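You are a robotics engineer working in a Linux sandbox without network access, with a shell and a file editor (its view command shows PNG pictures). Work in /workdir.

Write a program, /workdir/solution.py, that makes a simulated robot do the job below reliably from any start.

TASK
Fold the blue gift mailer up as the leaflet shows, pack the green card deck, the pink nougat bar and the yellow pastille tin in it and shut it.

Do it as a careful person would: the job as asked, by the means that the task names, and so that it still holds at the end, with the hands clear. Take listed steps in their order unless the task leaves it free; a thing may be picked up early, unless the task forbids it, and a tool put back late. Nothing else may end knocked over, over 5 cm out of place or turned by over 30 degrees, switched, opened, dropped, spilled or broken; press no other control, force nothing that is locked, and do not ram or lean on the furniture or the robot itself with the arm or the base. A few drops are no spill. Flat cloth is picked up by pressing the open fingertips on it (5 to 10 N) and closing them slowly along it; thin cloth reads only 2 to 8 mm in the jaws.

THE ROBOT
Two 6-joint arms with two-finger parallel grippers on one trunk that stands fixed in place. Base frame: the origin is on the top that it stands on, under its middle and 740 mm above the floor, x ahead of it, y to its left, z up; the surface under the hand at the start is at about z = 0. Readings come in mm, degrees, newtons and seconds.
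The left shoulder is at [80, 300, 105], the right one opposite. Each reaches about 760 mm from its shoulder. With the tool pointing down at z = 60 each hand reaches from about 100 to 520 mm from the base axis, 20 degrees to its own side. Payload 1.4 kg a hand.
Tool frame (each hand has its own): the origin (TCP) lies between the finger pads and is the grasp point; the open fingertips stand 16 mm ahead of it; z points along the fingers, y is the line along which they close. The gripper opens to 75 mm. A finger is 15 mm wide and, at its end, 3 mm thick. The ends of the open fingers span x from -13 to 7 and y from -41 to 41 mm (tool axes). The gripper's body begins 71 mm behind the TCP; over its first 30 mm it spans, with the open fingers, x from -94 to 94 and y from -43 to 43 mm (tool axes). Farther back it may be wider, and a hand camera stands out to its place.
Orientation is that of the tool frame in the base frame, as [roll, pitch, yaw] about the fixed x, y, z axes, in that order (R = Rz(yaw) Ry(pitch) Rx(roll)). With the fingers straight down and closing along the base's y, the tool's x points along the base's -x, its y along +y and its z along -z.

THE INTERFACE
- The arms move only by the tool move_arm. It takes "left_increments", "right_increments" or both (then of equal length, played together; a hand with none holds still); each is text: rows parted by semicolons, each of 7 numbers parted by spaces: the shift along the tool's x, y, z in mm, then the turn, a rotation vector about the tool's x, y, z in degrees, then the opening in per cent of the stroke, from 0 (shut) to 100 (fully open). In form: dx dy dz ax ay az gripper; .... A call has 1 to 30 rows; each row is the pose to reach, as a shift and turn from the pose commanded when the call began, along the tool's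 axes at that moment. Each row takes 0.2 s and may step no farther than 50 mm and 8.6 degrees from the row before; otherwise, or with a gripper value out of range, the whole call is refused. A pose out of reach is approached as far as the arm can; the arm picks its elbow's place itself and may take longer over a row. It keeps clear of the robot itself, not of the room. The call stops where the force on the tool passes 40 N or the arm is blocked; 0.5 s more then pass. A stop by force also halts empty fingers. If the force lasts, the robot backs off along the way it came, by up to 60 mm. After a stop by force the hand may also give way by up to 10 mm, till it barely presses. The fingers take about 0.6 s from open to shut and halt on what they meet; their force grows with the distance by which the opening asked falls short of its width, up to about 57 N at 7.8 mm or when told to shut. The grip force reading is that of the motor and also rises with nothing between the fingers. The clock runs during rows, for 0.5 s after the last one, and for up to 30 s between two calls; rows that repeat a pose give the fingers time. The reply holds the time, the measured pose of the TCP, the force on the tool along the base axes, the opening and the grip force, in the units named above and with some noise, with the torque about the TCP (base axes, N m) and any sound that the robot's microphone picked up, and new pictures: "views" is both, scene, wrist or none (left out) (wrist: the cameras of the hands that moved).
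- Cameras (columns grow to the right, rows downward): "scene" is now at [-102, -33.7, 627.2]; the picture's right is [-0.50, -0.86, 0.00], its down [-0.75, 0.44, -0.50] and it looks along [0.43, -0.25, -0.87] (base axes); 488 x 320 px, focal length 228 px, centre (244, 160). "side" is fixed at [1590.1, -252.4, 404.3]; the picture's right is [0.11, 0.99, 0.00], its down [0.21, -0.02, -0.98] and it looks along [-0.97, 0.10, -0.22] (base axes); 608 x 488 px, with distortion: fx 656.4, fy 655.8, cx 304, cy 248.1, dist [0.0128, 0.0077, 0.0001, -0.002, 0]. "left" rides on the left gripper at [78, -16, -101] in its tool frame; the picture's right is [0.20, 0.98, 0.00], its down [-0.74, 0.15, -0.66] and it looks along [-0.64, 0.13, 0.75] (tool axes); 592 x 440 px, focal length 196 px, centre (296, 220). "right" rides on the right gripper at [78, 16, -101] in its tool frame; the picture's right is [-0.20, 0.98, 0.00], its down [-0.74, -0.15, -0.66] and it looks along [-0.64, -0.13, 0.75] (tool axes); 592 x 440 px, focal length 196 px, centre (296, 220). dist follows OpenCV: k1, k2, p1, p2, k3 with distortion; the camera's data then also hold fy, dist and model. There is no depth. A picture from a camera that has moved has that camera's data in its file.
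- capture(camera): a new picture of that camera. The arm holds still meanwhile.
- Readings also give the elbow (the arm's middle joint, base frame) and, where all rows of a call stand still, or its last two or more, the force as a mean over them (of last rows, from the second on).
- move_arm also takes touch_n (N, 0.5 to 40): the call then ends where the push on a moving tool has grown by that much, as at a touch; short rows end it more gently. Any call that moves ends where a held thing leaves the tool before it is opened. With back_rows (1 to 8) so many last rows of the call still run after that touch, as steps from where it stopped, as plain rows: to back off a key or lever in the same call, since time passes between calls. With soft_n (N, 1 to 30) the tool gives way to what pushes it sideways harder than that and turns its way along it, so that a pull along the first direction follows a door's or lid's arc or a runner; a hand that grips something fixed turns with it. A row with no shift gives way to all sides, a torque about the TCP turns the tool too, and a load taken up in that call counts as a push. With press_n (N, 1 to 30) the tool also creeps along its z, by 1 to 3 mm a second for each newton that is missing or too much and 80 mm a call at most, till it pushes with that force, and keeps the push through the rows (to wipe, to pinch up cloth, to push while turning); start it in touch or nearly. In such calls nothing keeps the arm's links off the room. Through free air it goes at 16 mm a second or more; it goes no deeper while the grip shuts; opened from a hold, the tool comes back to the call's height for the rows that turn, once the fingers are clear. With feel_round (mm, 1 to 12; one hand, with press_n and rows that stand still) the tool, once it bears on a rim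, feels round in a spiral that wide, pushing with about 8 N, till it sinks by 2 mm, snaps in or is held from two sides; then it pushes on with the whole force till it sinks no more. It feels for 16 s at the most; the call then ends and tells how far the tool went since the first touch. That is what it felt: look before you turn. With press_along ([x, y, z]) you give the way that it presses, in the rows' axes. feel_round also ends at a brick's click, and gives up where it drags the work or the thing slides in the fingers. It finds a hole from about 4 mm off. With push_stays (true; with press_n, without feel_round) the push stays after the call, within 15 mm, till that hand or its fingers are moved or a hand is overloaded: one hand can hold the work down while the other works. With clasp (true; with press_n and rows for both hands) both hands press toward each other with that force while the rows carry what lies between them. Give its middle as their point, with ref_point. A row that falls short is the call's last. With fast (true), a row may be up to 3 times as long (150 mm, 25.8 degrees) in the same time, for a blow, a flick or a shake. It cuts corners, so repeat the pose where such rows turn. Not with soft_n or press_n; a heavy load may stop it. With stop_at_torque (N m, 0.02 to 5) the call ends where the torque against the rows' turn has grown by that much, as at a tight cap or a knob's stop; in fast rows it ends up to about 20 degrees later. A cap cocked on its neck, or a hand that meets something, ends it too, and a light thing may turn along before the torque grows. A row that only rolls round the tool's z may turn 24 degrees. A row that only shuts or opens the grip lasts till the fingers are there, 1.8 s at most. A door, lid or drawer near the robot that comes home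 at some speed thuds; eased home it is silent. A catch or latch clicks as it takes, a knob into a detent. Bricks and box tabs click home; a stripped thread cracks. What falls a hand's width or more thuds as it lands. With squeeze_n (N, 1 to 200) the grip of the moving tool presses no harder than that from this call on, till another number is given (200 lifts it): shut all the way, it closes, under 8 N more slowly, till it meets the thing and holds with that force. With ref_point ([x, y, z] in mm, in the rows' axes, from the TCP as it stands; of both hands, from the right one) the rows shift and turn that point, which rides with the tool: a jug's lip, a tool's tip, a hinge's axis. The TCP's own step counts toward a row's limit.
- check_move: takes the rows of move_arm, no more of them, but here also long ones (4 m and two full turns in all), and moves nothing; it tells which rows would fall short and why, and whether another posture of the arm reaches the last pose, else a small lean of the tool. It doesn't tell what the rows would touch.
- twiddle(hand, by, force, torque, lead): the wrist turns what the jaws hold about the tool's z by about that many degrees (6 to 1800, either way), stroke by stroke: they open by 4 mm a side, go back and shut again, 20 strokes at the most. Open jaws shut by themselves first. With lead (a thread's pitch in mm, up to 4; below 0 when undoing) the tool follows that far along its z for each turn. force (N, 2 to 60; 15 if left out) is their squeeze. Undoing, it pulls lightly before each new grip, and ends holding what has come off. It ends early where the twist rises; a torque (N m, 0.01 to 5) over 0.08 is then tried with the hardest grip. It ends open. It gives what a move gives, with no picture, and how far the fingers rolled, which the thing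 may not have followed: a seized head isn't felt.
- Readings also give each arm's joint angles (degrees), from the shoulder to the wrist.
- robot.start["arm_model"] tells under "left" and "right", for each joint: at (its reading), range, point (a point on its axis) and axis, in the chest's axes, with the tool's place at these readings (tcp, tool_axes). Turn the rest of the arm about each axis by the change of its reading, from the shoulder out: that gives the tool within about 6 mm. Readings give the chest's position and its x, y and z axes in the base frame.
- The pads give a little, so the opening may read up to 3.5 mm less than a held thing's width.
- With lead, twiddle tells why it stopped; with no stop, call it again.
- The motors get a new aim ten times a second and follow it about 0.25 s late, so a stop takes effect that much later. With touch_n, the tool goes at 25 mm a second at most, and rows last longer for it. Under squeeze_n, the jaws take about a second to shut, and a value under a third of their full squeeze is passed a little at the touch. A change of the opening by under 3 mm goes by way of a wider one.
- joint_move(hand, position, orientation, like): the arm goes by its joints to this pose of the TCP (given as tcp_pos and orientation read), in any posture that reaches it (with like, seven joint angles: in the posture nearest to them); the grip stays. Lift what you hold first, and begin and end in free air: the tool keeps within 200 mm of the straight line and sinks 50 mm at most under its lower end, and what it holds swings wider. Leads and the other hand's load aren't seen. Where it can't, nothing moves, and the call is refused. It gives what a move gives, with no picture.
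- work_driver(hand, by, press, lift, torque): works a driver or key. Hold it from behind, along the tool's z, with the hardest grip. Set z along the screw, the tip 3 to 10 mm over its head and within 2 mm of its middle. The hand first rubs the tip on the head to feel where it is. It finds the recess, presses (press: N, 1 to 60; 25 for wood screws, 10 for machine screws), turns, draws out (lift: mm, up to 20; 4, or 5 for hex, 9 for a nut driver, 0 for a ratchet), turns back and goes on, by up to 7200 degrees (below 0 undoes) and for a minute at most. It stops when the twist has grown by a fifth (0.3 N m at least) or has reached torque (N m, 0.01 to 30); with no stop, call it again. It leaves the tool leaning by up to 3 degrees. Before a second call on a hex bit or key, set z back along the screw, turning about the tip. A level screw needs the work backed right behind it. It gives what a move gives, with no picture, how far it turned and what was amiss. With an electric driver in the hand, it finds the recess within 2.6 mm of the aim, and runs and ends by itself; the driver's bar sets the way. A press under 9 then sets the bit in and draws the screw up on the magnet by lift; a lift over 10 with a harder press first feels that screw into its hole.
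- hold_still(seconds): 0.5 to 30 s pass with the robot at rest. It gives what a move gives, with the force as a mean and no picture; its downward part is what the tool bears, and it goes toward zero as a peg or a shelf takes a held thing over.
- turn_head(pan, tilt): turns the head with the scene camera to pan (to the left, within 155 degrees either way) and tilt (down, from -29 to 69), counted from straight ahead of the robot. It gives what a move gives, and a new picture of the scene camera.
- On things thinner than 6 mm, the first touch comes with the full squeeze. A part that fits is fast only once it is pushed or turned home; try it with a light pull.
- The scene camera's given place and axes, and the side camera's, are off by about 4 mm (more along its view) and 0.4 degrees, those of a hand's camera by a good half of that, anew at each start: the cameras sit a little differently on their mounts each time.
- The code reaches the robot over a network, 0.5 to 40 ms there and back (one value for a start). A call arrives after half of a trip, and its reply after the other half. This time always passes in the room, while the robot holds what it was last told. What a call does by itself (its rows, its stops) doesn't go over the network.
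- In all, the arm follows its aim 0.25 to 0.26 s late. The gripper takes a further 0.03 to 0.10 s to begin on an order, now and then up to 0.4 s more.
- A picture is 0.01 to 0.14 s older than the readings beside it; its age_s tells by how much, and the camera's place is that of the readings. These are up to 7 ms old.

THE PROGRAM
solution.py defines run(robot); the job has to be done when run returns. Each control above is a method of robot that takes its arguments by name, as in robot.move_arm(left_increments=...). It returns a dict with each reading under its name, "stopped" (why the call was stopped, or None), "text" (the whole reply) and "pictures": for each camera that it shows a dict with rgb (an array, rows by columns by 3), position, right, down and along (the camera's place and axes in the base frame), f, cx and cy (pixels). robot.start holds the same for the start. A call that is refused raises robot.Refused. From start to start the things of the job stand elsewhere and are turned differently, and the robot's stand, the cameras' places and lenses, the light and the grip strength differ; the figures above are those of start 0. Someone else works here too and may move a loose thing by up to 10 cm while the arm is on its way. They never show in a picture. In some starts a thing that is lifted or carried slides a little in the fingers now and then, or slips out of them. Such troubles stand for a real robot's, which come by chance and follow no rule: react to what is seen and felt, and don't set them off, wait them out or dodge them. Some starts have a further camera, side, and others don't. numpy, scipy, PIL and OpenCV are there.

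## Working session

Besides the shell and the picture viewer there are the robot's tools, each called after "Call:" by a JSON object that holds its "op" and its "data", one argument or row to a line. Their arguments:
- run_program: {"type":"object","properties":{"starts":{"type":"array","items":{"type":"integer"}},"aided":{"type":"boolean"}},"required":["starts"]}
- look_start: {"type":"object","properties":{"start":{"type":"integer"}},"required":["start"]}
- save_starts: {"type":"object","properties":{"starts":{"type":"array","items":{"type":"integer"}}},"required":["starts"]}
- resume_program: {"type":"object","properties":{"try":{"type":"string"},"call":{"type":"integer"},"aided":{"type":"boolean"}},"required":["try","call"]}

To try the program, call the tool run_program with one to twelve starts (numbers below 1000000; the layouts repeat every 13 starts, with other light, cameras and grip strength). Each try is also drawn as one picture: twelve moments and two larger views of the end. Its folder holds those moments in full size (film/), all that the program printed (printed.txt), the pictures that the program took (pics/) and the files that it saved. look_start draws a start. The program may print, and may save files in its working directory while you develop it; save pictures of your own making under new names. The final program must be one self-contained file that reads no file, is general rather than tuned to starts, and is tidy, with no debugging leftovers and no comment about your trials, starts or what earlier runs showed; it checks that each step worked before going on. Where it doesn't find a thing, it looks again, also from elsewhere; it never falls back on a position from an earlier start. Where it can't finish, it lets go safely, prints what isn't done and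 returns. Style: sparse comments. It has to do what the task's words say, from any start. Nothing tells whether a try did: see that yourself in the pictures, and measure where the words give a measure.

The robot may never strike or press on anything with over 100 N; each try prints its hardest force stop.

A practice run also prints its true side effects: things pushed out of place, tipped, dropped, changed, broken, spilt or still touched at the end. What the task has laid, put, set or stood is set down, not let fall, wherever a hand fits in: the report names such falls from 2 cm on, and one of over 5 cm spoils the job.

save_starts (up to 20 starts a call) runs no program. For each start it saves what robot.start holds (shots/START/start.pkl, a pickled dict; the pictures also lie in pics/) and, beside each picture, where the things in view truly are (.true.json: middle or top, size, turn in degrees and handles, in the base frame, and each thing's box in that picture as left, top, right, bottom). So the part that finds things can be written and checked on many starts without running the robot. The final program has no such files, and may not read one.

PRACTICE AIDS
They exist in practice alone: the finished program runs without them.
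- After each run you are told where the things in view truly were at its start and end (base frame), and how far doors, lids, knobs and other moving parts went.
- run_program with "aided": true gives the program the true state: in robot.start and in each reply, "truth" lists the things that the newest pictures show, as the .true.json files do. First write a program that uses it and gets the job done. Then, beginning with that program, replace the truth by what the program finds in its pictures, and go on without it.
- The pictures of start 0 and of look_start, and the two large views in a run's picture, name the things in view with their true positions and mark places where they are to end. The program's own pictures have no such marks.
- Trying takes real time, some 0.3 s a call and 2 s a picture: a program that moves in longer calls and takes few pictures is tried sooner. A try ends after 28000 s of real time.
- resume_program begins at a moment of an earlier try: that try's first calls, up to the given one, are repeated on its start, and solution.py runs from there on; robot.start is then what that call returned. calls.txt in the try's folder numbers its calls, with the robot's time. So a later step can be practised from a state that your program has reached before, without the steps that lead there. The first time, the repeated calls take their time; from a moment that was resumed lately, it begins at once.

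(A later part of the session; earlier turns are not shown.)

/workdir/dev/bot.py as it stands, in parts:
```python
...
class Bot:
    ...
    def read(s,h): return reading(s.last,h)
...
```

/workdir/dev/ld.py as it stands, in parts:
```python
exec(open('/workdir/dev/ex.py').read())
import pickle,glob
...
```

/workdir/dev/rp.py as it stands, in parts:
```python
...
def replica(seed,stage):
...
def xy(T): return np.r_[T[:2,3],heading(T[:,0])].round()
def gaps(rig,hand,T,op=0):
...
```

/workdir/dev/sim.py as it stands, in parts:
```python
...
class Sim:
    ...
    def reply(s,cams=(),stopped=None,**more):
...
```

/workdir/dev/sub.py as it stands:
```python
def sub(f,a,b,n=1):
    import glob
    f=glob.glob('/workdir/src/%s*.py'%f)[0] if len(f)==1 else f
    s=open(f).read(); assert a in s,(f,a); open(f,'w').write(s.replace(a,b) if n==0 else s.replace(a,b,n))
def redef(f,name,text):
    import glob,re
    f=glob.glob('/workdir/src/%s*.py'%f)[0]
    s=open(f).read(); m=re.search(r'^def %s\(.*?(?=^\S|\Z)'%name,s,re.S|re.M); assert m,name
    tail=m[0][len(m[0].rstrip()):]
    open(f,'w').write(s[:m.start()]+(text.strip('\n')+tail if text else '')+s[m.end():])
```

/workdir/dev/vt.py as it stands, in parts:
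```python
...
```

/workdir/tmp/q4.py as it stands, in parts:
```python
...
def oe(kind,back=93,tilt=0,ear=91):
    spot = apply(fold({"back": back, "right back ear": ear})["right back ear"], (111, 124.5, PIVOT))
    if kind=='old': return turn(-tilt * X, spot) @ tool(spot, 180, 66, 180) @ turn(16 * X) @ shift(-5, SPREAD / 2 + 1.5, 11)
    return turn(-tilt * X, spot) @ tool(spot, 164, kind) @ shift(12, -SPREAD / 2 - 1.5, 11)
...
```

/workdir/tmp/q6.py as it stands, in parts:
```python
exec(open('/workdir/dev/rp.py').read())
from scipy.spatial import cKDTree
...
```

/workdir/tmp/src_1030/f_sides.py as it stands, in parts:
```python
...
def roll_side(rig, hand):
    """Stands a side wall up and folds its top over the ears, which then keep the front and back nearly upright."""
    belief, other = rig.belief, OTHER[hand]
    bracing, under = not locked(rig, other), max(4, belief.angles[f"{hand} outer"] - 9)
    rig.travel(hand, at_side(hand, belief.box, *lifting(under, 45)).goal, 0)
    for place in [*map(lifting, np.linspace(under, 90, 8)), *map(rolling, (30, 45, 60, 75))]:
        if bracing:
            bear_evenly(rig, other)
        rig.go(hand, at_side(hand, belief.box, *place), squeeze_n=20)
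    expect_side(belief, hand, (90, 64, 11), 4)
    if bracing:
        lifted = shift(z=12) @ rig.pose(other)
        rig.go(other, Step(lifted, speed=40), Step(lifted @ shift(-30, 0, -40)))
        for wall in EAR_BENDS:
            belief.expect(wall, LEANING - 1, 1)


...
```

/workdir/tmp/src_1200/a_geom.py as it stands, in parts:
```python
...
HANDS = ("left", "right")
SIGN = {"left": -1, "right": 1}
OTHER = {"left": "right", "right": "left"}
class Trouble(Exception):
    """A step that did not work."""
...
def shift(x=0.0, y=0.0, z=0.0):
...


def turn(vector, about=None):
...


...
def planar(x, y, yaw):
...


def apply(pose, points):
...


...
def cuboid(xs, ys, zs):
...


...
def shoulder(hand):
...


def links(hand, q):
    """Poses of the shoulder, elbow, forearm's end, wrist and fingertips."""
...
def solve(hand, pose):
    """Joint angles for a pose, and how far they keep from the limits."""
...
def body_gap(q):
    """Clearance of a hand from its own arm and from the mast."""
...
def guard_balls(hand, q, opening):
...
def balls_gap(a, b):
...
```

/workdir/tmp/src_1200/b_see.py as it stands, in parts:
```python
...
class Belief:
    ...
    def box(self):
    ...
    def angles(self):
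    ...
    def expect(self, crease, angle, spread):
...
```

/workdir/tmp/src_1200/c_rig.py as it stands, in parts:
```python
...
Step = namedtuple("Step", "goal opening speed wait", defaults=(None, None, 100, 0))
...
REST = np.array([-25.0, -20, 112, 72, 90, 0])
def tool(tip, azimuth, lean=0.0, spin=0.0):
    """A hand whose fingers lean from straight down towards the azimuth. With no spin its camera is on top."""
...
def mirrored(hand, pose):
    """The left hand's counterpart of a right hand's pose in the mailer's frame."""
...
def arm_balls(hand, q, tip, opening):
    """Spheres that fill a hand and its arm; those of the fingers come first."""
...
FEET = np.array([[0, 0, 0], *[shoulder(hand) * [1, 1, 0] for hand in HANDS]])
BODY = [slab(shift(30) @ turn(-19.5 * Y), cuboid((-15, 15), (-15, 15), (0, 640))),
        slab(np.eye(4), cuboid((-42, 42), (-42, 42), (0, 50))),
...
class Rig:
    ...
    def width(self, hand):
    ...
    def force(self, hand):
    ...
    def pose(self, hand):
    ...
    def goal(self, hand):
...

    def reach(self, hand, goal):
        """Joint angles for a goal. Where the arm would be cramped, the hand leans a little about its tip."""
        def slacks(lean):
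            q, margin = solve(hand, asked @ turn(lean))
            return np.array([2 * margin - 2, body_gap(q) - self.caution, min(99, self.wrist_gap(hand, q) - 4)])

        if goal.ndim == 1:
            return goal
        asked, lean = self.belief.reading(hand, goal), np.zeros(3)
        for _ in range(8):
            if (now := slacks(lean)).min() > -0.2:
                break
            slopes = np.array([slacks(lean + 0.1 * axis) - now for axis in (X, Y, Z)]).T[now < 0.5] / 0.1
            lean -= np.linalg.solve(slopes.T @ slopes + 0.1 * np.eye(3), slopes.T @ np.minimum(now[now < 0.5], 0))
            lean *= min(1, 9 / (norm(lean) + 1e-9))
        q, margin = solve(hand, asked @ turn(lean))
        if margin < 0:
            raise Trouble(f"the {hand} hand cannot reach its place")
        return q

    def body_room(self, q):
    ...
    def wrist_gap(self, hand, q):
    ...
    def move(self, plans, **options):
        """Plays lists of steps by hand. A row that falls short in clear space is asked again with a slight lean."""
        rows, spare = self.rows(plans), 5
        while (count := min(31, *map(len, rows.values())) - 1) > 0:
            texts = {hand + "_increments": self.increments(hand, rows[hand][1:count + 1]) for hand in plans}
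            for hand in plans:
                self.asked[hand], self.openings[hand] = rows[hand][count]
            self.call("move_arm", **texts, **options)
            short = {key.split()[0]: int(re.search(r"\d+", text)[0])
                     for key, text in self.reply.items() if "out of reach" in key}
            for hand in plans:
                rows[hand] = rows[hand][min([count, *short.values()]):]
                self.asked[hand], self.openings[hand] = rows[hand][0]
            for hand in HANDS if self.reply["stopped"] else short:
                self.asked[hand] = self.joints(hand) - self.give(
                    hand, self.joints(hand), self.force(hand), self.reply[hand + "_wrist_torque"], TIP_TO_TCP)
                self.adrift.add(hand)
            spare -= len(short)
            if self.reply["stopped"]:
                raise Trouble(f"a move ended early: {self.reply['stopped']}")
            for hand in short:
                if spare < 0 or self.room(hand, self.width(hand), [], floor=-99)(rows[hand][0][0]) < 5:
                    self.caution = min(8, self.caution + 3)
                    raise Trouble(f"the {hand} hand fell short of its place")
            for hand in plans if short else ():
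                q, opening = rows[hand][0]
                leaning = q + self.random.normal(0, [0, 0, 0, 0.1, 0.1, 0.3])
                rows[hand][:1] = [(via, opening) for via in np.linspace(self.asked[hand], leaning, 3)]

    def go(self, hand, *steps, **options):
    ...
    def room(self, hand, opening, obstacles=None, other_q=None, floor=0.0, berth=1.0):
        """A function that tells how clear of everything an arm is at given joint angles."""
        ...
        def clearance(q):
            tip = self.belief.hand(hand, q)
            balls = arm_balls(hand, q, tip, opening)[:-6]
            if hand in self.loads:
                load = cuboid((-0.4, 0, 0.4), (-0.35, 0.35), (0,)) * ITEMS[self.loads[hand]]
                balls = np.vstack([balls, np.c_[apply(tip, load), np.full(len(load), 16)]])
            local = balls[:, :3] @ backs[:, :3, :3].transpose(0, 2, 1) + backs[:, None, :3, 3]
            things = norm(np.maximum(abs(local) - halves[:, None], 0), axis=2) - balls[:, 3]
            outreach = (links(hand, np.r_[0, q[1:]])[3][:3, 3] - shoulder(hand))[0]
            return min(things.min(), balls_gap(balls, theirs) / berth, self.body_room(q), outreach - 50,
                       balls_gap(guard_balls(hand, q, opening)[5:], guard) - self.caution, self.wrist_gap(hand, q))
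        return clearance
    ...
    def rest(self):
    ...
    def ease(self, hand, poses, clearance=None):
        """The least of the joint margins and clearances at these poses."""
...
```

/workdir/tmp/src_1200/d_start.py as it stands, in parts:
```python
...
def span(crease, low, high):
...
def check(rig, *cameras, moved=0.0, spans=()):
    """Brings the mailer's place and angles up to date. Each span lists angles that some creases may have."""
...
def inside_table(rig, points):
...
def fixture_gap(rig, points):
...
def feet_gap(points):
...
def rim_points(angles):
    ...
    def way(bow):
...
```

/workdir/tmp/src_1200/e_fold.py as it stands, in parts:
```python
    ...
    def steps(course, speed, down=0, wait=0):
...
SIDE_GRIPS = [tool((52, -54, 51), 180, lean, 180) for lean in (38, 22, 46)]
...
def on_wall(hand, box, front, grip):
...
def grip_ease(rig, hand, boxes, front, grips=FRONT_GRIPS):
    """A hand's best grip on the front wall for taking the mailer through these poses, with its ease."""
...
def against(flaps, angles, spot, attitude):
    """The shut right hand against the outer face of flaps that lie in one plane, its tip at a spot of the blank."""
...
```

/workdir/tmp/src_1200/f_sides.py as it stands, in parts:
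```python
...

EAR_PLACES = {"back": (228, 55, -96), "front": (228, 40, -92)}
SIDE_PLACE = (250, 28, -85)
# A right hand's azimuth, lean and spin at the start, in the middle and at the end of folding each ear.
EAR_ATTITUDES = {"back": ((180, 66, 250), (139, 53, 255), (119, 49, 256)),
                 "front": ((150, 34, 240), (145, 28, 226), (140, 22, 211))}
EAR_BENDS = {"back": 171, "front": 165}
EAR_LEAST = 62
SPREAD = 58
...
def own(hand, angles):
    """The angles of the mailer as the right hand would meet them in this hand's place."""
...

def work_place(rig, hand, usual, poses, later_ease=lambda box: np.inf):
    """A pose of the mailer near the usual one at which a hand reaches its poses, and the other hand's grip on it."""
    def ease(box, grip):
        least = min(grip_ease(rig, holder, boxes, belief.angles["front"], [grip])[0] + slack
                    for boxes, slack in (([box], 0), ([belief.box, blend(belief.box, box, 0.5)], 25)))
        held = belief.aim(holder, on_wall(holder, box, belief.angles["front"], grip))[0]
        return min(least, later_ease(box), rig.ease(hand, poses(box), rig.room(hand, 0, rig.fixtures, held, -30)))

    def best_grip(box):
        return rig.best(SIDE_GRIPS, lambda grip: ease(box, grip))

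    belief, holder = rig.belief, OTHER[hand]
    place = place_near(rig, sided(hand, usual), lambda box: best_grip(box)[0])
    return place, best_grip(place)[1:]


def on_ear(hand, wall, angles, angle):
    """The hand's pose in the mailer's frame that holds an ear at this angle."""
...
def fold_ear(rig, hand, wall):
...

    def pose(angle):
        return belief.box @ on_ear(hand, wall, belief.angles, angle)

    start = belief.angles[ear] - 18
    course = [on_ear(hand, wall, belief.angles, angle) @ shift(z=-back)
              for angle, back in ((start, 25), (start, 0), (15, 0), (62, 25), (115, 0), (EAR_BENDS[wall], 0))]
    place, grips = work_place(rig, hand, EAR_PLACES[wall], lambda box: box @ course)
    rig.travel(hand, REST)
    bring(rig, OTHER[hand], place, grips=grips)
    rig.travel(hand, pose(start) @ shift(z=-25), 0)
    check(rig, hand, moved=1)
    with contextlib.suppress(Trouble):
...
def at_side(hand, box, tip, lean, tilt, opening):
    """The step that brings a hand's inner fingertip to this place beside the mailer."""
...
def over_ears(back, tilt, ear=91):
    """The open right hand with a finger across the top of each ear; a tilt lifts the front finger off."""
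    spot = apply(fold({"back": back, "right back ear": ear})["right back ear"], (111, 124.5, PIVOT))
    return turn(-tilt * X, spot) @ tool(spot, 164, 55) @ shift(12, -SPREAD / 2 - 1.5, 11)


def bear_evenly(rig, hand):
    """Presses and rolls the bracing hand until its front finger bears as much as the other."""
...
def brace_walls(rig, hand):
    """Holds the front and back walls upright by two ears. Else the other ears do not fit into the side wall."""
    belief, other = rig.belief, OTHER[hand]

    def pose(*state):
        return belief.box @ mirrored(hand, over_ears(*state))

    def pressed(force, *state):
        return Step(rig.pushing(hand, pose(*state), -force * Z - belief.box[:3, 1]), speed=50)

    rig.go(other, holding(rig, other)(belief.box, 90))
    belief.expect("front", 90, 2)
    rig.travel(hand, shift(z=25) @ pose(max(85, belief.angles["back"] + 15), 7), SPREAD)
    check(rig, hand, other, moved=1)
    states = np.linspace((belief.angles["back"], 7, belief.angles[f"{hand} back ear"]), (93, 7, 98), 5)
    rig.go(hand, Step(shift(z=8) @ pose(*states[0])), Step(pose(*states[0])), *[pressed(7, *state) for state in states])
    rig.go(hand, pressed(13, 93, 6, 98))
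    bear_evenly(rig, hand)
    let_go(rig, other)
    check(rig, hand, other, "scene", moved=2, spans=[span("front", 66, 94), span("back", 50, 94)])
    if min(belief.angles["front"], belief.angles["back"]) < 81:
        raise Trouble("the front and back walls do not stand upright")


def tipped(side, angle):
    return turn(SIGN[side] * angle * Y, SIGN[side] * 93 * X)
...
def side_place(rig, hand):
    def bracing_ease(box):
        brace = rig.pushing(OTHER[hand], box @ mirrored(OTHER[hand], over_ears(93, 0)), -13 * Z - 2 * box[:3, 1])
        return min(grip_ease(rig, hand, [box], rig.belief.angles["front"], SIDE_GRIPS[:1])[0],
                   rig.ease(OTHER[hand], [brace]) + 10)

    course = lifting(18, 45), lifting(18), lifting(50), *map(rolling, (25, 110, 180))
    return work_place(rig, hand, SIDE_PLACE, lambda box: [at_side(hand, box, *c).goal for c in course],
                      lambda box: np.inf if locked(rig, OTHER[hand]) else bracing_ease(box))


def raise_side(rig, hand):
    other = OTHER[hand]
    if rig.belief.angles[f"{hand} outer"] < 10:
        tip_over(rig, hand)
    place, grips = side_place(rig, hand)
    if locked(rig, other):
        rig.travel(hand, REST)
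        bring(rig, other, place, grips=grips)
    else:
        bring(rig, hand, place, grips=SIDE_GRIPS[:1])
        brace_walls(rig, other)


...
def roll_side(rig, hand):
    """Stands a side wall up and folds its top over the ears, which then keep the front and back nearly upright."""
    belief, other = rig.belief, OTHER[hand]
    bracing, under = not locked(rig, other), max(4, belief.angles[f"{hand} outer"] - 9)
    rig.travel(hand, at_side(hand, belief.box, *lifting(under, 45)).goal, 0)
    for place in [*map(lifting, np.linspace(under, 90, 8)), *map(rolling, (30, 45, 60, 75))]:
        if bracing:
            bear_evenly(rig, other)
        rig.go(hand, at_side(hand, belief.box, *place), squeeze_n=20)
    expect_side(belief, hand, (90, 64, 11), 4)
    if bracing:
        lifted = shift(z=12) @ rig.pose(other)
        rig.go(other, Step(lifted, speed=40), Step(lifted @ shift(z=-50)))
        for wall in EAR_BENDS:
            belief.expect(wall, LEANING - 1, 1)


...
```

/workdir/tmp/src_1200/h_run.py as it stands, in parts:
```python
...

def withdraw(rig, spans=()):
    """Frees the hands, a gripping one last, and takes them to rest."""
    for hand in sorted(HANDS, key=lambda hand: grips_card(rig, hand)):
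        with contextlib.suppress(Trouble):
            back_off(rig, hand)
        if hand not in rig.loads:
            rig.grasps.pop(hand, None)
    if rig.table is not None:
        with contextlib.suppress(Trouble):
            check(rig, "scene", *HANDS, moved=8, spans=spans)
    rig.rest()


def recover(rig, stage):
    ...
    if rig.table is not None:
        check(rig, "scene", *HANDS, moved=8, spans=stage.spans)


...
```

```bash
cd /workdir && cat > tmp/e.py <<'E'
exec(open('dev/sub.py').read())
sub('f','tool(spot, 164, 55) @ shift(12, -SPREAD / 2 - 1.5, 11)','tool(spot, 180, 66, 180) @ turn(16 * X) @ shift(-5, SPREAD / 2 + 1.5, 11)')
sub('f','Step(lifted @ shift(z=-50))','Step(lifted @ shift(-30, 0, -40))')
sub('f','''    if min(belief.angles["front"], belief.angles["back"]) < 81:
        raise Trouble("the front and back walls do not stand upright")
''','''    if min(belief.angles["front"], belief.angles["back"]) < 81:
        raise Trouble("the front and back walls do not stand upright")
    # The lid has to lean back a little, or the rising side wall catches on its wing.
    rig.go(hand, Step(shift(*2 * belief.box[:3, 1]) @ rig.goal(hand), SPREAD + 8, wait=0.6))
''')
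sub('f','''    for place in [*map(lifting, np.linspace(under, 90, 8)), *map(rolling, (30, 45, 60, 75))]:
        if bracing:
            bear_evenly(rig, other)
        rig.go(hand, at_side(hand, belief.box, *place), squeeze_n=20)
''','''    steps = [at_side(hand, belief.box, *place)
             for place in (*map(lifting, np.linspace(under, 90, 8)), *map(rolling, (30, 45, 60, 75)))]
    for index, step in enumerate(steps):
        if bracing:
            bear_evenly(rig, other)
        rig.go(hand, step, squeeze_n=20)
        if index > 4 and SIGN[hand] * rig.force(hand) @ belief.box[:3, 0] > 9:
            rig.go(hand, *steps[index::-1])
            raise Trouble(f"the {hand} wall caught on something")
''')
sub('c','''            outreach =''','''            pads = apply(tip, cuboid((-8,), (-opening / 2, opening / 2), (-16,))) - shoulder(hand) * [1, 1, 0]
            plate = norm(np.maximum(abs(pads) - FOOT_PLATE, 0), axis=1).min() - 42
            outreach =''')
sub('c','self.body_room(q), outreach - 50,','self.body_room(q), plate, outreach - 50,')
sub('c','guard) - self.caution,','guard) - 6 - self.caution,')
sub('c','BODY = [','FOOT_PLATE = np.array([36, 100, 20])\nBODY = [')
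sub('c','''    def reach(self, hand, goal):''','''    def reach(self, hand, goal, gap=body_gap):''')
sub('c','body_gap(q) - self.caution, min(99','gap(q) - self.caution, min(99')
sub('c','''        """Plays lists of steps by hand. A row that falls short in clear space is asked again with a slight lean."""
        rows, spare = self.rows(plans), 5
''','''        """Plays lists of steps by hand. Rows that fall short are asked again with a slight lean."""
        rows, shorts = self.rows(plans), 0
''')
sub('c','''            spare -= len(short)
            if self.reply["stopped"]:
                raise Trouble(f"a move ended early: {self.reply['stopped']}")
            for hand in short:
                if spare < 0 or self.room(hand, self.width(hand), [], floor=-99)(rows[hand][0][0]) < 5:
                    self.caution = min(8, self.caution + 3)
                    raise Trouble(f"the {hand} hand fell short of its place")
''','''            shorts += len(short)
            if self.reply["stopped"]:
                raise Trouble(f"a move ended early: {self.reply['stopped']}")
            for hand in short:
                if shorts > 9:
                    self.caution = min(8, self.caution + 3)
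                    raise Trouble(f"the {hand} hand fell short of its place")
                rows[hand] = self.roomier(hand, rows[hand], min(18, 4 * shorts), len(plans) == 1)
''')
sub('c','np.linspace(self.asked[hand], leaning, 3)]\n','''np.linspace(self.asked[hand], leaning, 4)]

    def roomier(self, hand, rows, berth, other_is_still):
        """These rows with the hand leaning away from the robot itself where they come within the berth of it."""
        def gap(q):
            return min(body_gap(q), self.guard_gap(hand, q) if other_is_still else np.inf) - berth
        return [(self.reach(hand, self.belief.hand(hand, q), gap), opening) for q, opening in rows]

    def guard_gap(self, hand, q):
        other = OTHER[hand]
        return balls_gap(guard_balls(hand, q, self.width(hand))[5:],
                         guard_balls(other, self.asked[other], self.width(other)))
''')
sub('f','def work_place(rig, hand, usual, poses, later_ease=lambda box: np.inf):','def work_place(rig, hand, usual, poses, opening=0, later_ease=lambda box: np.inf):')
sub('f','rig.room(hand, 0, rig.fixtures, held, -30)','rig.room(hand, opening, rig.fixtures, held, -30)')
sub('f','for c in course],\n','for c in course], 40,\n')
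sub('h','''            check(rig, "scene", *HANDS, moved=8, spans=spans)
    rig.rest()
''','''            measure_afresh(rig, spans)
    rig.rest()
''')
sub('h','''        check(rig, "scene", *HANDS, moved=8, spans=stage.spans)
''','''        measure_afresh(rig, stage.spans)
''')
sub('h','''def withdraw(''','''def measure_afresh(rig, spans):
    loose_front = rig.belief.angles["front"] > 40 and not rig.clicks
    check(rig, "scene", *HANDS, moved=8, spans=[*spans, *[span("front", 40, 92)] * bool(loose_front)])


def withdraw(''')
E
python tmp/e.py; grep -n "def roomier" -B42 src/c_rig.py | head -50; for s in 53 63 64; do awk '/> roll_side/{f=1} /> lock_side/{f=0} f{print}' runs/083_start$s/out.txt | grep -o ' [lr] d\[[^]]*\] F\[[^]]*\]' | sed 's/ d\[[^]]*\] F//' | tr -s ' ' | tr '\n' ' '; echo; done
```

```text
151-            return lambda share: q if goal is None else q + share * (goal - q)
152-        start = self.belief.hand(hand, q)
153-        return lambda share: self.reach(hand, blend(start, goal, share))
154-
155-    def increments(self, hand, rows):
156-        back, lines = inv(links(hand, self.asked[hand])[4] @ TIP_TO_TCP), []
157-        for q, opening in rows:
158-            change = back @ links(hand, q)[4] @ TIP_TO_TCP
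159-            row = *change[:3, 3], *turn_of(change), np.clip(100 * opening / STROKE, 0, 100)
160-            lines.append(" ".join(f"{value:.3f}" for value in row))
161-        return "; ".join(lines)
162-
163-    def move(self, plans, **options):
164-        """Plays lists of steps by hand. Rows that fall short are asked again with a slight lean."""
165-        rows, shorts = self.rows(plans), 0
166-        while (count := min(31, *map(len, rows.values())) - 1) > 0:
167-            texts = {hand + "_increments": self.increments(hand, rows[hand][1:count + 1]) for hand in plans}
168-            for hand in plans:
169-                self.asked[hand], self.openings[hand] = rows[hand][count]
170-            self.call("move_arm", **texts, **options)
171-            short = {key.split()[0]: int(re.search(r"\d+", text)[0])
172-                     for key, text in self.reply.items() if "out of reach" in key}
173-            for hand in plans:
174-                rows[hand] = rows[hand][min([count, *short.values()]):]
175-                self.asked[hand], self.openings[hand] = rows[hand][0]
176-            for hand in HANDS if self.reply["stopped"] else short:
177-                self.asked[hand] = self.joints(hand) - self.give(
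178-                    hand, self.joints(hand), self.force(hand), self.reply[hand + "_wrist_torque"], TIP_TO_TCP)
179-                self.adrift.add(hand)
180-            shorts += len(short)
181-            if self.reply["stopped"]:
182-                raise Trouble(f"a move ended early: {self.reply['stopped']}")
183-            for hand in short:
184-                if shorts > 9:
185-                    self.caution = min(8, self.caution + 3)
186-                    raise Trouble(f"the {hand} hand fell short of its place")
187-                rows[hand] = self.roomier(hand, rows[hand], min(18, 4 * shorts), len(plans) == 1)
188-            for hand in plans if short else ():
189-                q, opening = rows[hand][0]
190-                leaning = q + self.random.normal(0, [0, 0, 0, 0.1, 0.1, 0.3])
191-                rows[hand][:1] = [(via, opening) for via in np.linspace(self.asked[hand], leaning, 4)]
192-
193:    def roomier(self, hand, rows, berth, other_is_still):
 r[-1 0 0]  l[ 3 2 16]  r[0 0 0]  r[-1 0 -1]  r[ 0 -1 -2]  r[ 1 -1 0]  r[ 2 -2 0]  r[ 3 -5 0]  r[2 0 0]  r[ 1 -1 -1]  r[ 0 -3 0]  l[ 2 3 14]  r[ 0 -2 -1]  r[ 1 -1 -1]  r[ 0 -2 0]  l[ 0 -2 0]  l[ 1 1 -1]  l[ 2 2 -1]  l[ 1 1 -1]  l[ 0 1 -2]  l[-2 0 -1]  l[2 2 0]  l[2 2 0]  l[1 2 0]  l[1 2 0]  l[1 4 0]  l[ 1 1 -1]  l[-2 2 1]  l[0 2 1] 
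 r[ 2 -1 0]  r[0 0 0]  r[ 1 -1 -2]  l[ 1 4 16]  r[-1 0 -1]  r[ 0 -1 -1]  r[2 0 0]  r[3 1 1]  r[ 0 -1 2]  r[-2 -3 1]  r[-1 -3 1]  r[ 0 -3 1]  r[-1 -4 1]  r[ 0 -3 0]  l[-2 -2 1]  r[ 2 -2 0]  l[ 1 -1 15]  r[ 2 -1 -1]  r[2 0 0]  r[2 0 0]  r[2 0 1]  r[2 0 1]  r[1 1 0]  r[ 0 -1 2]  r[-1 -3 -1]  r[0 0 2]  r[-1 -1 -2]  r[ 0 -3 0]  r[ 0 -3 -1]  l[-1 -1 0]  r[ 1 -1 1]  r[2 0 1]  r[-1 -1 -1]  r[ 2 -1 0]  r[1 0 0]  r[1 0 0]  r[2 0 0]  r[ 0 -1 1]  r[ 0 -1 0]  r[ 0 -1 2]  r[-1 -1 -1]  r[-1 -2 0]  r[ 0 -2 0]  l[ 0 1 -1] 
 r[0 0 0]  l[ 3 0 13]  r[ -2 -12 6]  r[-1 0 0]  l[ 3 1 13]  r[-2 1 0]  r[ 0 -1 0]  r[ 2 -2 1]  r[ 1 -1 0]  r[ 3 -4 -1]  r[ 2 -2 0]  r[ 1 -3 2]  r[ 0 -2 0]  r[-2 -3 0]  r[ 0 -2 0]  l[ 0 0 -1]  l[-1 0 0]  l[2 1 0]  l[2 2 0]  l[ 0 -1 0]  l[ 0 0 -1]  l[2 1 0]  l[2 2 1]  l[1 2 0]  l[-1 1 1]  l[3 2 0]  l[-1 2 0]  l[ 0 2 -1]  l[0 2 0] 
```

```bash
cd /workdir && sed -n 20,40p dev/ex.py; ls tmp/s4/*.pkl | tr '\n' ' '; cat > tmp/q7.py <<'E'
exec(open('/workdir/dev/rp.py').read())
rig=replica(4,5); B=rig.belief
print(rig.fixtures[-1][0][:3,3],rig.fixtures[-1][1],xy(B.box),{k:round(v) for k,v in B.angles.items() if abs(v)>3})
for x in range(100,600,50): print(x,*['%4d'%inside_table(rig,np.array([[x,y,0.]]))[0] for y in range(-100,701,50)])
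_bp=best_place
def best_place(rig,angles,borne,regions,cost,ease,enough):
    p=_bp(rig,angles,borne,[((130,0,-150),(380,380,-50))],lambda b:0,ease,30); print('   ',xy(p),round(ease(p)),flush=True); return p
for c in('right back ear','right front ear'): B.expect(c,0,1)
wall='front'; hand='right'
course=[on_ear(hand, wall, B.angles, angle) @ shift(z=-back) for angle, back in ((-18, 25), (-18, 0), (15, 0), (62, 25), (115, 0), (EAR_BENDS[wall], 0))]
work_place(rig,hand,EAR_PLACES[wall],lambda box:box@course)
for c in('right back ear','right front ear'): B.expect(c,90,1)
B.expect('right outer',26,1); side_place(rig,'right'); side_place(rig,'right')
E
time python tmp/q7.py
```

```text
    P=fold(angles,inv(pose)); o={}
    for n,e in DENSE.items():
        p=apply(P[n],e)
        for part,E in zip(('fin','heel','fin','heel','palm','wrist','cam','brk'),_H[hand,opening]):
            g=(p@E[:,:3].T+E[:,3]).max(1).min()-1.5; k=part+'-'+''.join(w[0] for w in n.split()) if ' ' in n else part+'-'+n
            if g<min(lim,o.get(k,99)): o[k]=int(round(g))
    return o
tmp/s4/end.pkl tmp/s4/sim1.pkl tmp/s4/sim2.pkl tmp/s4/sim3.pkl tmp/s4/sim4.pkl tmp/s4/sim5.pkl tmp/s4/state1.pkl tmp/s4/state2.pkl tmp/s4/state3.pkl tmp/s4/state4.pkl tmp/s4/state5.pkl [ 430.4 -199.9   90.1] [210. 152.  66.] [200. -52. -97.] {'front': 77, 'back': 70, 'left front ear': 100, 'left back ear': 88}
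100  235  235  235  235  235  235  235  235  236  221  173  126   77   30    0    0    0
150  257  277  285  285  285  285  285  285  255  207  159  112   65   15    0    0    0
200  211  231  250  270  280  280  280  280  241  194  145   98   50    5    0    0    0
250  165  185  204  223  230  230  230  230  227  180  132   83   36    0    0    0    0
300  120  138  158  177  180  180  180  180  180  166  117   69   22    0    0    0    0
350   73   93  112  130  130  130  130  130  130  130  104   55   10    0    0    0    0
400   26   47   66   80   80   80   80   80   80   80   75   42    0    0    0    0    0
450    0    5   20   30   30   30   30   30   30   30   25   25    0    0    0    0    0
500    0    0    0    0    0    0    0    0    0    0    0    0    0    0    0    0    0
550    0    0    0    0    0    0    0    0    0    0    0    0    0    0    0    0    0
    [ 208.   25. -100.] 21
    [230. 129. -95.] 6
    [229. 130. -95.] 6
real	1m24.535s
user	1m24.413s
sys	0m0.065s
```

```bash
cd /workdir && cat > tmp/q8.py <<'E'
exec(open('/workdir/dev/rp.py').read())
from scipy.spatial import ConvexHull
rig=replica(4,5); B=rig.belief; rng=np.random.default_rng(int(sys.argv[1]))
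B.hand=lambda h,q,e=None: links(h,q)[4]; B.aim=solve
src=open('/workdir/dev/ex.py').read(); exec(src[src.index('DENSE='):])
CO=((-18,25),(-18,0),(15,0),(40,0),(62,25),(62,0),(90,0),(115,0),(145,0),(171,0))
def local(v,back):
    EAR_ATTITUDES['back']=v[3:12].reshape(3,3); A={**B.angles,'back':back}
    return [(on_ear('right','back',A,a)@shift(z=-b),{**A,'right back ear':max(a,0)}) for a,b in CO]
def panel(v,show=False):
    least=99
    for back in(56,70):
        for T,A in local(v,back):
            g={k:x for k,x in gaps('right',T,A,0,15).items() if not(k.endswith('rbe') and k[:3] in('fin','hee')) and not (k=='fin-back' )}
            if show: print(back,A['right back ear'],T[:3,3].round(),g)
            least=min(least,*g.values(),99)
    return least
def reach(v):
    box=planar(*v[:3]); there=apply(box,shape); e=min(fixture_gap(rig,there)-5,feet_gap(there)-45)
    best=-99
    for grip in SIDE_GRIPS:
        g=grip_ease(rig,'left',[box],77,[grip])[0]; held=solve('left',on_wall('left',box,77,grip))[0]
        room=rig.room('right',0,rig.fixtures,held,-30)
        best=max(best,min(g,rig.ease('right',[box@T for back in(57,70) for T,_ in local(v,back)],room)))
    return min(e,best)
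shape=rim_points({**B.angles,'back':58})
base=np.ravel(((180,66,250),(139,53,255),(119,49,256))).astype(float)
print('base panel',panel(np.r_[0,0,0,base]))
def score(v,cut):
    r=min(reach(v),22)-norm(v[3:]-base)/40
    return r if r<cut else min(r,3*panel(v)-norm(v[3:]-base)/40)
starts=[np.r_[rng.uniform((150,-60,-140),(330,330,-70)),base+np.tile(rng.normal(0,(10,5,25)),3)] for _ in range(250)]
starts=sorted(starts,key=lambda v:-reach(v))[:4]
for v in starts:
    s=score(v,-999)
    for i in range(420):
        w=v+rng.normal(0,1,12)*np.r_[10,15,4,[5,3,8]*3]*rng.choice([1,.4])*(rng.random(12)<.5); t=score(w,s)
        if t>s: v,s=w,t
    print(v.round(),round(reach(v)),panel(v),flush=True)
E
time (python tmp/q8.py 1 > tmp/o1 & python tmp/q8.py 2 > tmp/o2; wait); cat tmp/o1 tmp/o2
```

```text
base panel 7
[ 196.   65. -102.  177.   66.  250.  140.   56.  256.  119.   58.  216.] -11 -4
[ 295.   13. -129.  182.   63.  247.  140.   45.  252.  129.   48.  252.] -5 3
[ 213.  151. -114.  177.   67.  247.  139.   50.  250.  130.   48.  244.] 6 2
[ 316.  -11. -135.  181.   62.  239.  142.   48.  243.  129.   48.  247.] -5 2
base panel 7
[ 260.  -20. -110.  181.   61.  224.  139.   51.  249.  118.   44.  238.] -10 0
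[ 190.   38. -100.  184.   65.  219.  121.   46.  219.  117.   47.  247.] 3 1
[308. 182. -75. 189.  64. 254. 150.  51. 255. 127.  50. 262.] -10 7
[161. -48. -78. 199.  70. 255. 148.  54. 258. 133.  47. 262.] -10 -3
real	2m17.992s
user	3m27.033s
sys	0m0.130s
```

```bash
cd /workdir && sed -i 's/^base=.*/base=np.ravel(((185,45,0),(165,45,0),(150,45,0))).astype(float)/; s/for v in starts:/for v in starts[:3]:/' tmp/q8.py && time (python tmp/q8.py 1 > tmp/o1 & python tmp/q8.py 2 > tmp/o2; wait); cat tmp/o1 tmp/o2
```

```text
base panel 3
[305. 171. -97. 177.  52. -20. 168.  48. -31. 148.  51. -30.] -10 0
[ 270.    3. -105.  172.   47.    1.  158.   45.    1.  150.   45.    1.] -10 0
[262.  71. -90. 186.  43.  21. 161.  37.  12. 164.  46.  28.] -10 -2
base panel 3
[ 233.    1. -119.  185.   45.  -19.  165.   43.  -18.  148.   45.   -5.] -10 6
[310. 196. -76. 193.  40.  26. 173.  42.  29. 158.  38.  15.] -10 -2
[ 279.  -56. -122.  170.   46.  -16.  166.   54.   -5.  142.   47.   -7.] -10 2
real	0m49.523s
user	1m28.354s
sys	0m0.202s
```

```bash
cd /workdir && sed -n '1,/^shape=/p' tmp/q8.py | sed 's/int(sys.argv\[1\])/0/' > tmp/q9h.py && cat > tmp/q9.py <<'E'
exec(open('/workdir/tmp/q9h.py').read())
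def det(hand,T):
    q,m=solve(hand,T); b=arm_balls(hand,q,T,0)[:-6]
    return '%d/%d/%d/%d'%(m,min(99,body_gap(q)),min(99,rig.wrist_gap(hand,q)),min(99,min(fixture_gap(rig,x[None,:3])-x[3] for x in b)))
for att in (((185,45,-19),(165,43,-18),(148,45,-5)),((185,45,0),(165,45,0),(150,45,0)),((180,66,250),(139,53,255),(119,49,256))):
  print(att,panel(np.r_[0,0,0,np.ravel(att)]))
  for pl in ((208,25,-100),(200,-30,-100),(215,110,-105),(230,130,-95),(250,200,-105)):
    v=np.r_[pl,np.ravel(att)].astype(float); box=planar(*pl); L=local(v,58)
    print('  ',pl,'fg %d'%fixture_gap(rig,apply(box,shape)),[round(grip_ease(rig,'left',[box],77,[g])[0]) for g in SIDE_GRIPS],*[det('right',box@L[i][0]) for i in(0,1,4,9)])
E
python tmp/q9.py
```

```text
((185, 45, -19), (165, 43, -18), (148, 45, -5)) 5
   (208, 25, -100) fg 20 [27, 28, 13] 30/97/-19/-20 28/99/-29/-20 0/15/99/72 -61/27/99/33
   (200, -30, -100) fg 18 [59, 61, 45] 33/85/-16/-15 30/88/-27/-20 16/-1/94/80 -53/-1/99/41
   (215, 110, -105) fg 31 [20, 28, 18] 2/88/11/-12 -1/88/1/-20 -32/51/99/80 -48/90/99/42
   (230, 130, -95) fg 7 [13, 16, 1] 13/99/-48/-25 10/99/-48/-35 -16/95/71/32 -61/99/95/31
   (250, 200, -105) fg 28 [-39, 18, -64] -10/99/-9/-20 -11/99/-21/-20 -37/99/99/51 -48/99/99/48
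((185, 45, 0), (165, 45, 0), (150, 45, 0)) 3
   (208, 25, -100) fg 20 [27, 28, 13] 15/86/-12/-12 8/93/-21/-20 -21/1/99/78 -58/26/99/33
   (200, -30, -100) fg 18 [59, 61, 45] 31/74/-9/-4 27/77/-20/-16 11/-18/99/86 -56/-1/99/41
   (215, 110, -105) fg 31 [20, 28, 18] -18/78/20/0 -21/78/9/-13 -54/39/99/80 -44/88/99/42
   (230, 130, -95) fg 7 [13, 16, 1] -6/99/-42/-20 -9/99/-48/-29 -37/81/82/46 -58/99/94/31
   (250, 200, -105) fg 28 [-39, 18, -64] -30/99/-1/-20 -32/99/-12/-20 -58/99/99/63 -44/99/99/49
((180, 66, 250), (139, 53, 255), (119, 49, 256)) 7
   (208, 25, -100) fg 20 [27, 28, 13] 24/51/-23/-20 23/54/-25/-20 6/10/99/83 10/72/99/35
   (200, -30, -100) fg 18 [59, 61, 45] 22/27/-29/-20 22/38/-34/-20 7/-17/99/91 11/36/99/43
   (215, 110, -105) fg 31 [20, 28, 18] 16/56/19/-19 18/63/11/-20 12/40/99/85 -4/95/99/46
   (230, 130, -95) fg 7 [13, 16, 1] 34/99/-45/-33 36/99/-48/-35 19/68/99/50 12/99/99/37
   (250, 200, -105) fg 28 [-39, 18, -64] 31/99/-2/-20 35/99/-11/-23 29/79/99/65 -3/99/99/58
```

```bash
cd /workdir && cat > tmp/q10.py <<'E'
exec(open('/workdir/tmp/q9h.py').read())
rng=np.random.default_rng(int(sys.argv[1]))
def sm(hand,T,room):
    q,m=solve(hand,T); return [2*m,room(q)]
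def terms(v):
    box=planar(*v[:3]); there=apply(box,shape); grip=tool((52,-54,51),180,30,180); H=on_wall('left',box,77,grip); held=solve('left',H)[0]
    r0=rig.room('left',30,rig.fixtures,REST,-15); room=rig.room('right',0,rig.fixtures,held,-30); L=local(v,58)
    return np.array([fixture_gap(rig,there)-3,feet_gap(there)-45,*sm('left',H,r0),*sm('left',shift(z=40)@H,r0),*[x for i in(0,1,2,4,7,9) for x in sm('right',box@L[i][0],room)]])
base=np.ravel(((180,66,250),(139,53,255),(119,49,256))).astype(float)
def score(v,cut):
    r=-np.sum(np.maximum(18-terms(v),0)**2)-np.sum((v[3:]-base)**2)/60
    return r if r<cut else r-(3*max(0,6-panel(v)))**2
for pl in (((210,110,-120),(200,20,-120)),((240,190,-125),(190,-40,-125)))[int(sys.argv[1])]:
    v=np.r_[pl,base]; s=score(v,-1e9)
    for i in range(1100):
        w=v+rng.normal(0,1,12)*np.r_[10,15,4,[5,3,8]*3]*rng.choice([1,.4])*(rng.random(12)<.35); t=score(w,s)
        if t>s: v,s=w,t
    print(v.round(),terms(v).round(),panel(v),flush=True)
E
time (python tmp/q10.py 0 > tmp/o1 & python tmp/q10.py 1 > tmp/o2; wait); cat tmp/o1 tmp/o2
```

```text
[ 213.  115. -112.  169.   59.  235.  154.   52.  255.  129.   48.  246.] [39. 56. 54. 26. 37. 34. 17. 34. 22. 17. 18. 34. 30. 36. 38. 57. 16. 53.] 3
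[ 192.  101. -108.  170.   59.  238.  148.   44.  252.  124.   44.  242.] [49. 43. 49. 17. 48. 28. 17. 33. 21. 17. 18. 33. 41. 37. 37. 49. 19. 45.] 4
[ 215.  126. -114.  168.   58.  240.  141.   47.  250.  129.   46.  241.] [44. 52. 45. 25. 28. 37. 19. 35. 24. 18. 22. 31. 42. 30. 18. 65. 18. 58.] 2
[ 194.  105. -109.  165.   56.  242.  139.   43.  245.  126.   46.  243.] [49. 41. 50. 16. 44. 26. 17. 33. 21. 18. 19. 33. 49. 23. 25. 53. 15. 48.] 4
real	2m28.555s
user	4m44.028s
sys	0m0.120s
```

```bash
cd /workdir && cat > tmp/q11.py <<'E'
s=open('/workdir/tmp/q10.py').read(); exec(s[:s.index('for pl in')].replace('int(sys.argv[1])','0'))
v=np.array([200,106,-110,169,59,238,146,47,251,125,46,243.]); print(terms(v).round()); panel(v,True)
E
python tmp/q11.py | cut -c1-150
```

```text
[46. 46. 51. 18. 43. 28. 15. 30. 20. 17. 16. 29. 38. 28. 29. 53. 13. 48.]
56 0 [136. 100.  19.] {'cam-ri': 14}
56 0 [115. 104.   6.] {'palm-rw': 4, 'cam-ri': 8}
56 15 [128.  74.  27.] {'heel-rw': 14}
56 40 [122.  57.  38.] {}
56 62 [128.  38.  61.] {}
56 62 [112.  48.  44.] {}
56 90 [94. 42. 48.] {}
56 115 [78. 44. 47.] {}
56 145 [62. 53. 41.] {'cam-front': 11}
56 171 [55. 64. 33.] {'cam-front': 3}
70 0 [138.  94.  33.] {}
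70 0 [117.  98.  20.] {'palm-rw': 8}
70 15 [128.  66.  31.] {'palm-rw': 13}
70 40 [121.  47.  38.] {'fin-rw': 15, 'heel-rw': 13}
70 62 [128.  28.  58.] {}
70 62 [112.  37.  42.] {'heel-rw': 13}
70 90 [94. 31. 44.] {'heel-rw': 12, 'palm-rw': 14}
70 115 [77. 33. 43.] {'heel-rw': 14}
70 145 [62. 43. 40.] {'cam-front': 14, 'heel-rw': 12, 'palm-rw': 14}
70 171 [55. 56. 35.] {'cam-front': 7, 'fin-lid': 11, 'fin-rw': 13, 'heel-rw': 6, 'palm-rw': 9}
```

```bash
cd /workdir && cat > tmp/e.py <<'E'
exec(open('dev/sub.py').read())
sub('f','''EAR_PLACES = {"back": (228, 55, -96), "front": (228, 40, -92)}
SIDE_PLACE = (250, 28, -85)
# A right hand's azimuth, lean and spin at the start, in the middle and at the end of folding each ear.
EAR_ATTITUDES = {"back": ((180, 66, 250), (139, 53, 255), (119, 49, 256)),
                 "front": ((150, 34, 240), (145, 28, 226), (140, 22, 211))}
''','''SIDE_PLACE = (250, 28, -85)
# Ways to fold each right ear: the mailer's place, and the hand's azimuth, lean and spin at the start, middle and end.
EAR_WAYS = {"back": [((228, 55, -96), ((180, 66, 250), (139, 53, 255), (119, 49, 256))),
                     ((200, 106, -110), ((170, 59, 240), (146, 47, 251), (126, 47, 246)))],
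            "front": [((228, 40, -92), ((150, 34, 240), (145, 28, 226), (140, 22, 211)))]}
''')
sub('f','''    """A pose of the mailer near the usual one at which a hand reaches its poses, and the other hand's grip on it."""''',
'''    """The ease, a pose of the mailer near the usual one at which a hand reaches its poses, and the other's grips."""''')
sub('f','''    return place, best_grip(place)[1:]
''','''    least, grip = best_grip(place)
    return least, place, [grip]
''')
redef('f','on_ear','''
def on_ear(hand, wall, attitudes, angles, angle):
    """The hand's pose in the mailer's frame that holds an ear at this angle."""
    attitude = tool((0, 0, 0), *[np.interp(angle, (0, 80, 168), values) for values in zip(*attitudes)])
    ear, spot = f"right {wall} ear", (126, 86 if wall == "back" else -88)
    return mirrored(hand, against([ear], {**own(hand, angles), ear: angle}, spot, attitude))
''')
sub('f','''    def pose(angle):
        return belief.box @ on_ear(hand, wall, belief.angles, angle)

    start = belief.angles[ear] - 18
    course = [on_ear(hand, wall, belief.angles, angle) @ shift(z=-back)
              for angle, back in ((start, 25), (start, 0), (15, 0), (62, 25), (115, 0), (EAR_BENDS[wall], 0))]
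    place, grips = work_place(rig, hand, EAR_PLACES[wall], lambda box: box @ course)
''','''    def pose(angle):
        return belief.box @ on_ear(hand, wall, attitudes, belief.angles, angle)

    def plan(usual, leans):
        course = [on_ear(hand, wall, leans, belief.angles, angle) @ shift(z=-back)
                  for angle, back in ((start, 25), (start, 0), (15, 0), (62, 25), (115, 0), (EAR_BENDS[wall], 0))]
        return *work_place(rig, hand, usual, lambda box: box @ course), leans

    start = belief.angles[ear] - 18
    _, place, grips, attitudes = rig.best(itertools.starmap(plan, EAR_WAYS[wall]), lambda way: way[0], 8)[1]
''')
sub('f','''    place, grips = side_place(rig, hand)''','''    _, place, grips = side_place(rig, hand)''')
E
python tmp/e.py; time (./rs 4 5 99 tries=2 > tmp/b4.log 2>&1 & ./rs 2 0 99 tries=2 > tmp/b2.log 2>&1; wait); N=8 ./sum 4 2; grep -h 'near\|== [0-9]\|leaflet' tmp/s4/out.txt | cut -c1-200
```

```text
4: 16 call 472 t806 cpu1 ALL DONE
2: 16 call 453 t723 cpu1 ALL DONE
== 5 fold the right ears in
  near [ 213.   54.    0. -104.] 19s ease -10
  near [ 197.  105.    0. -106.] 20s ease 14
  near [212.  37.   0. -97.] 2s ease 21
== 6 fold the right wall
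  near [204.  30.   0. -99.] 2s ease 29
 near [234. 126.   0. -98.] 28s ease 4
== 7 fold the left wall
  near [201. -53.   0. -91.] 2s ease 27
 near [ 202.   -6.    0. -106.] 6s ease 18
== 8 set the mailer between the hands
near [208.  23.   0. -88.] 11s ease 15
== 9 pack the green card deck
== 10 pack the pink nougat bar
== 11 pack the yellow pastille tin
== 12 fold the tuck
== 13 fold the wings
== 14 lead the wings in
== 15 shut the lid
== 16 take the hands away
real	4m22.194s
user	7m23.775s
sys	0m0.491s
```

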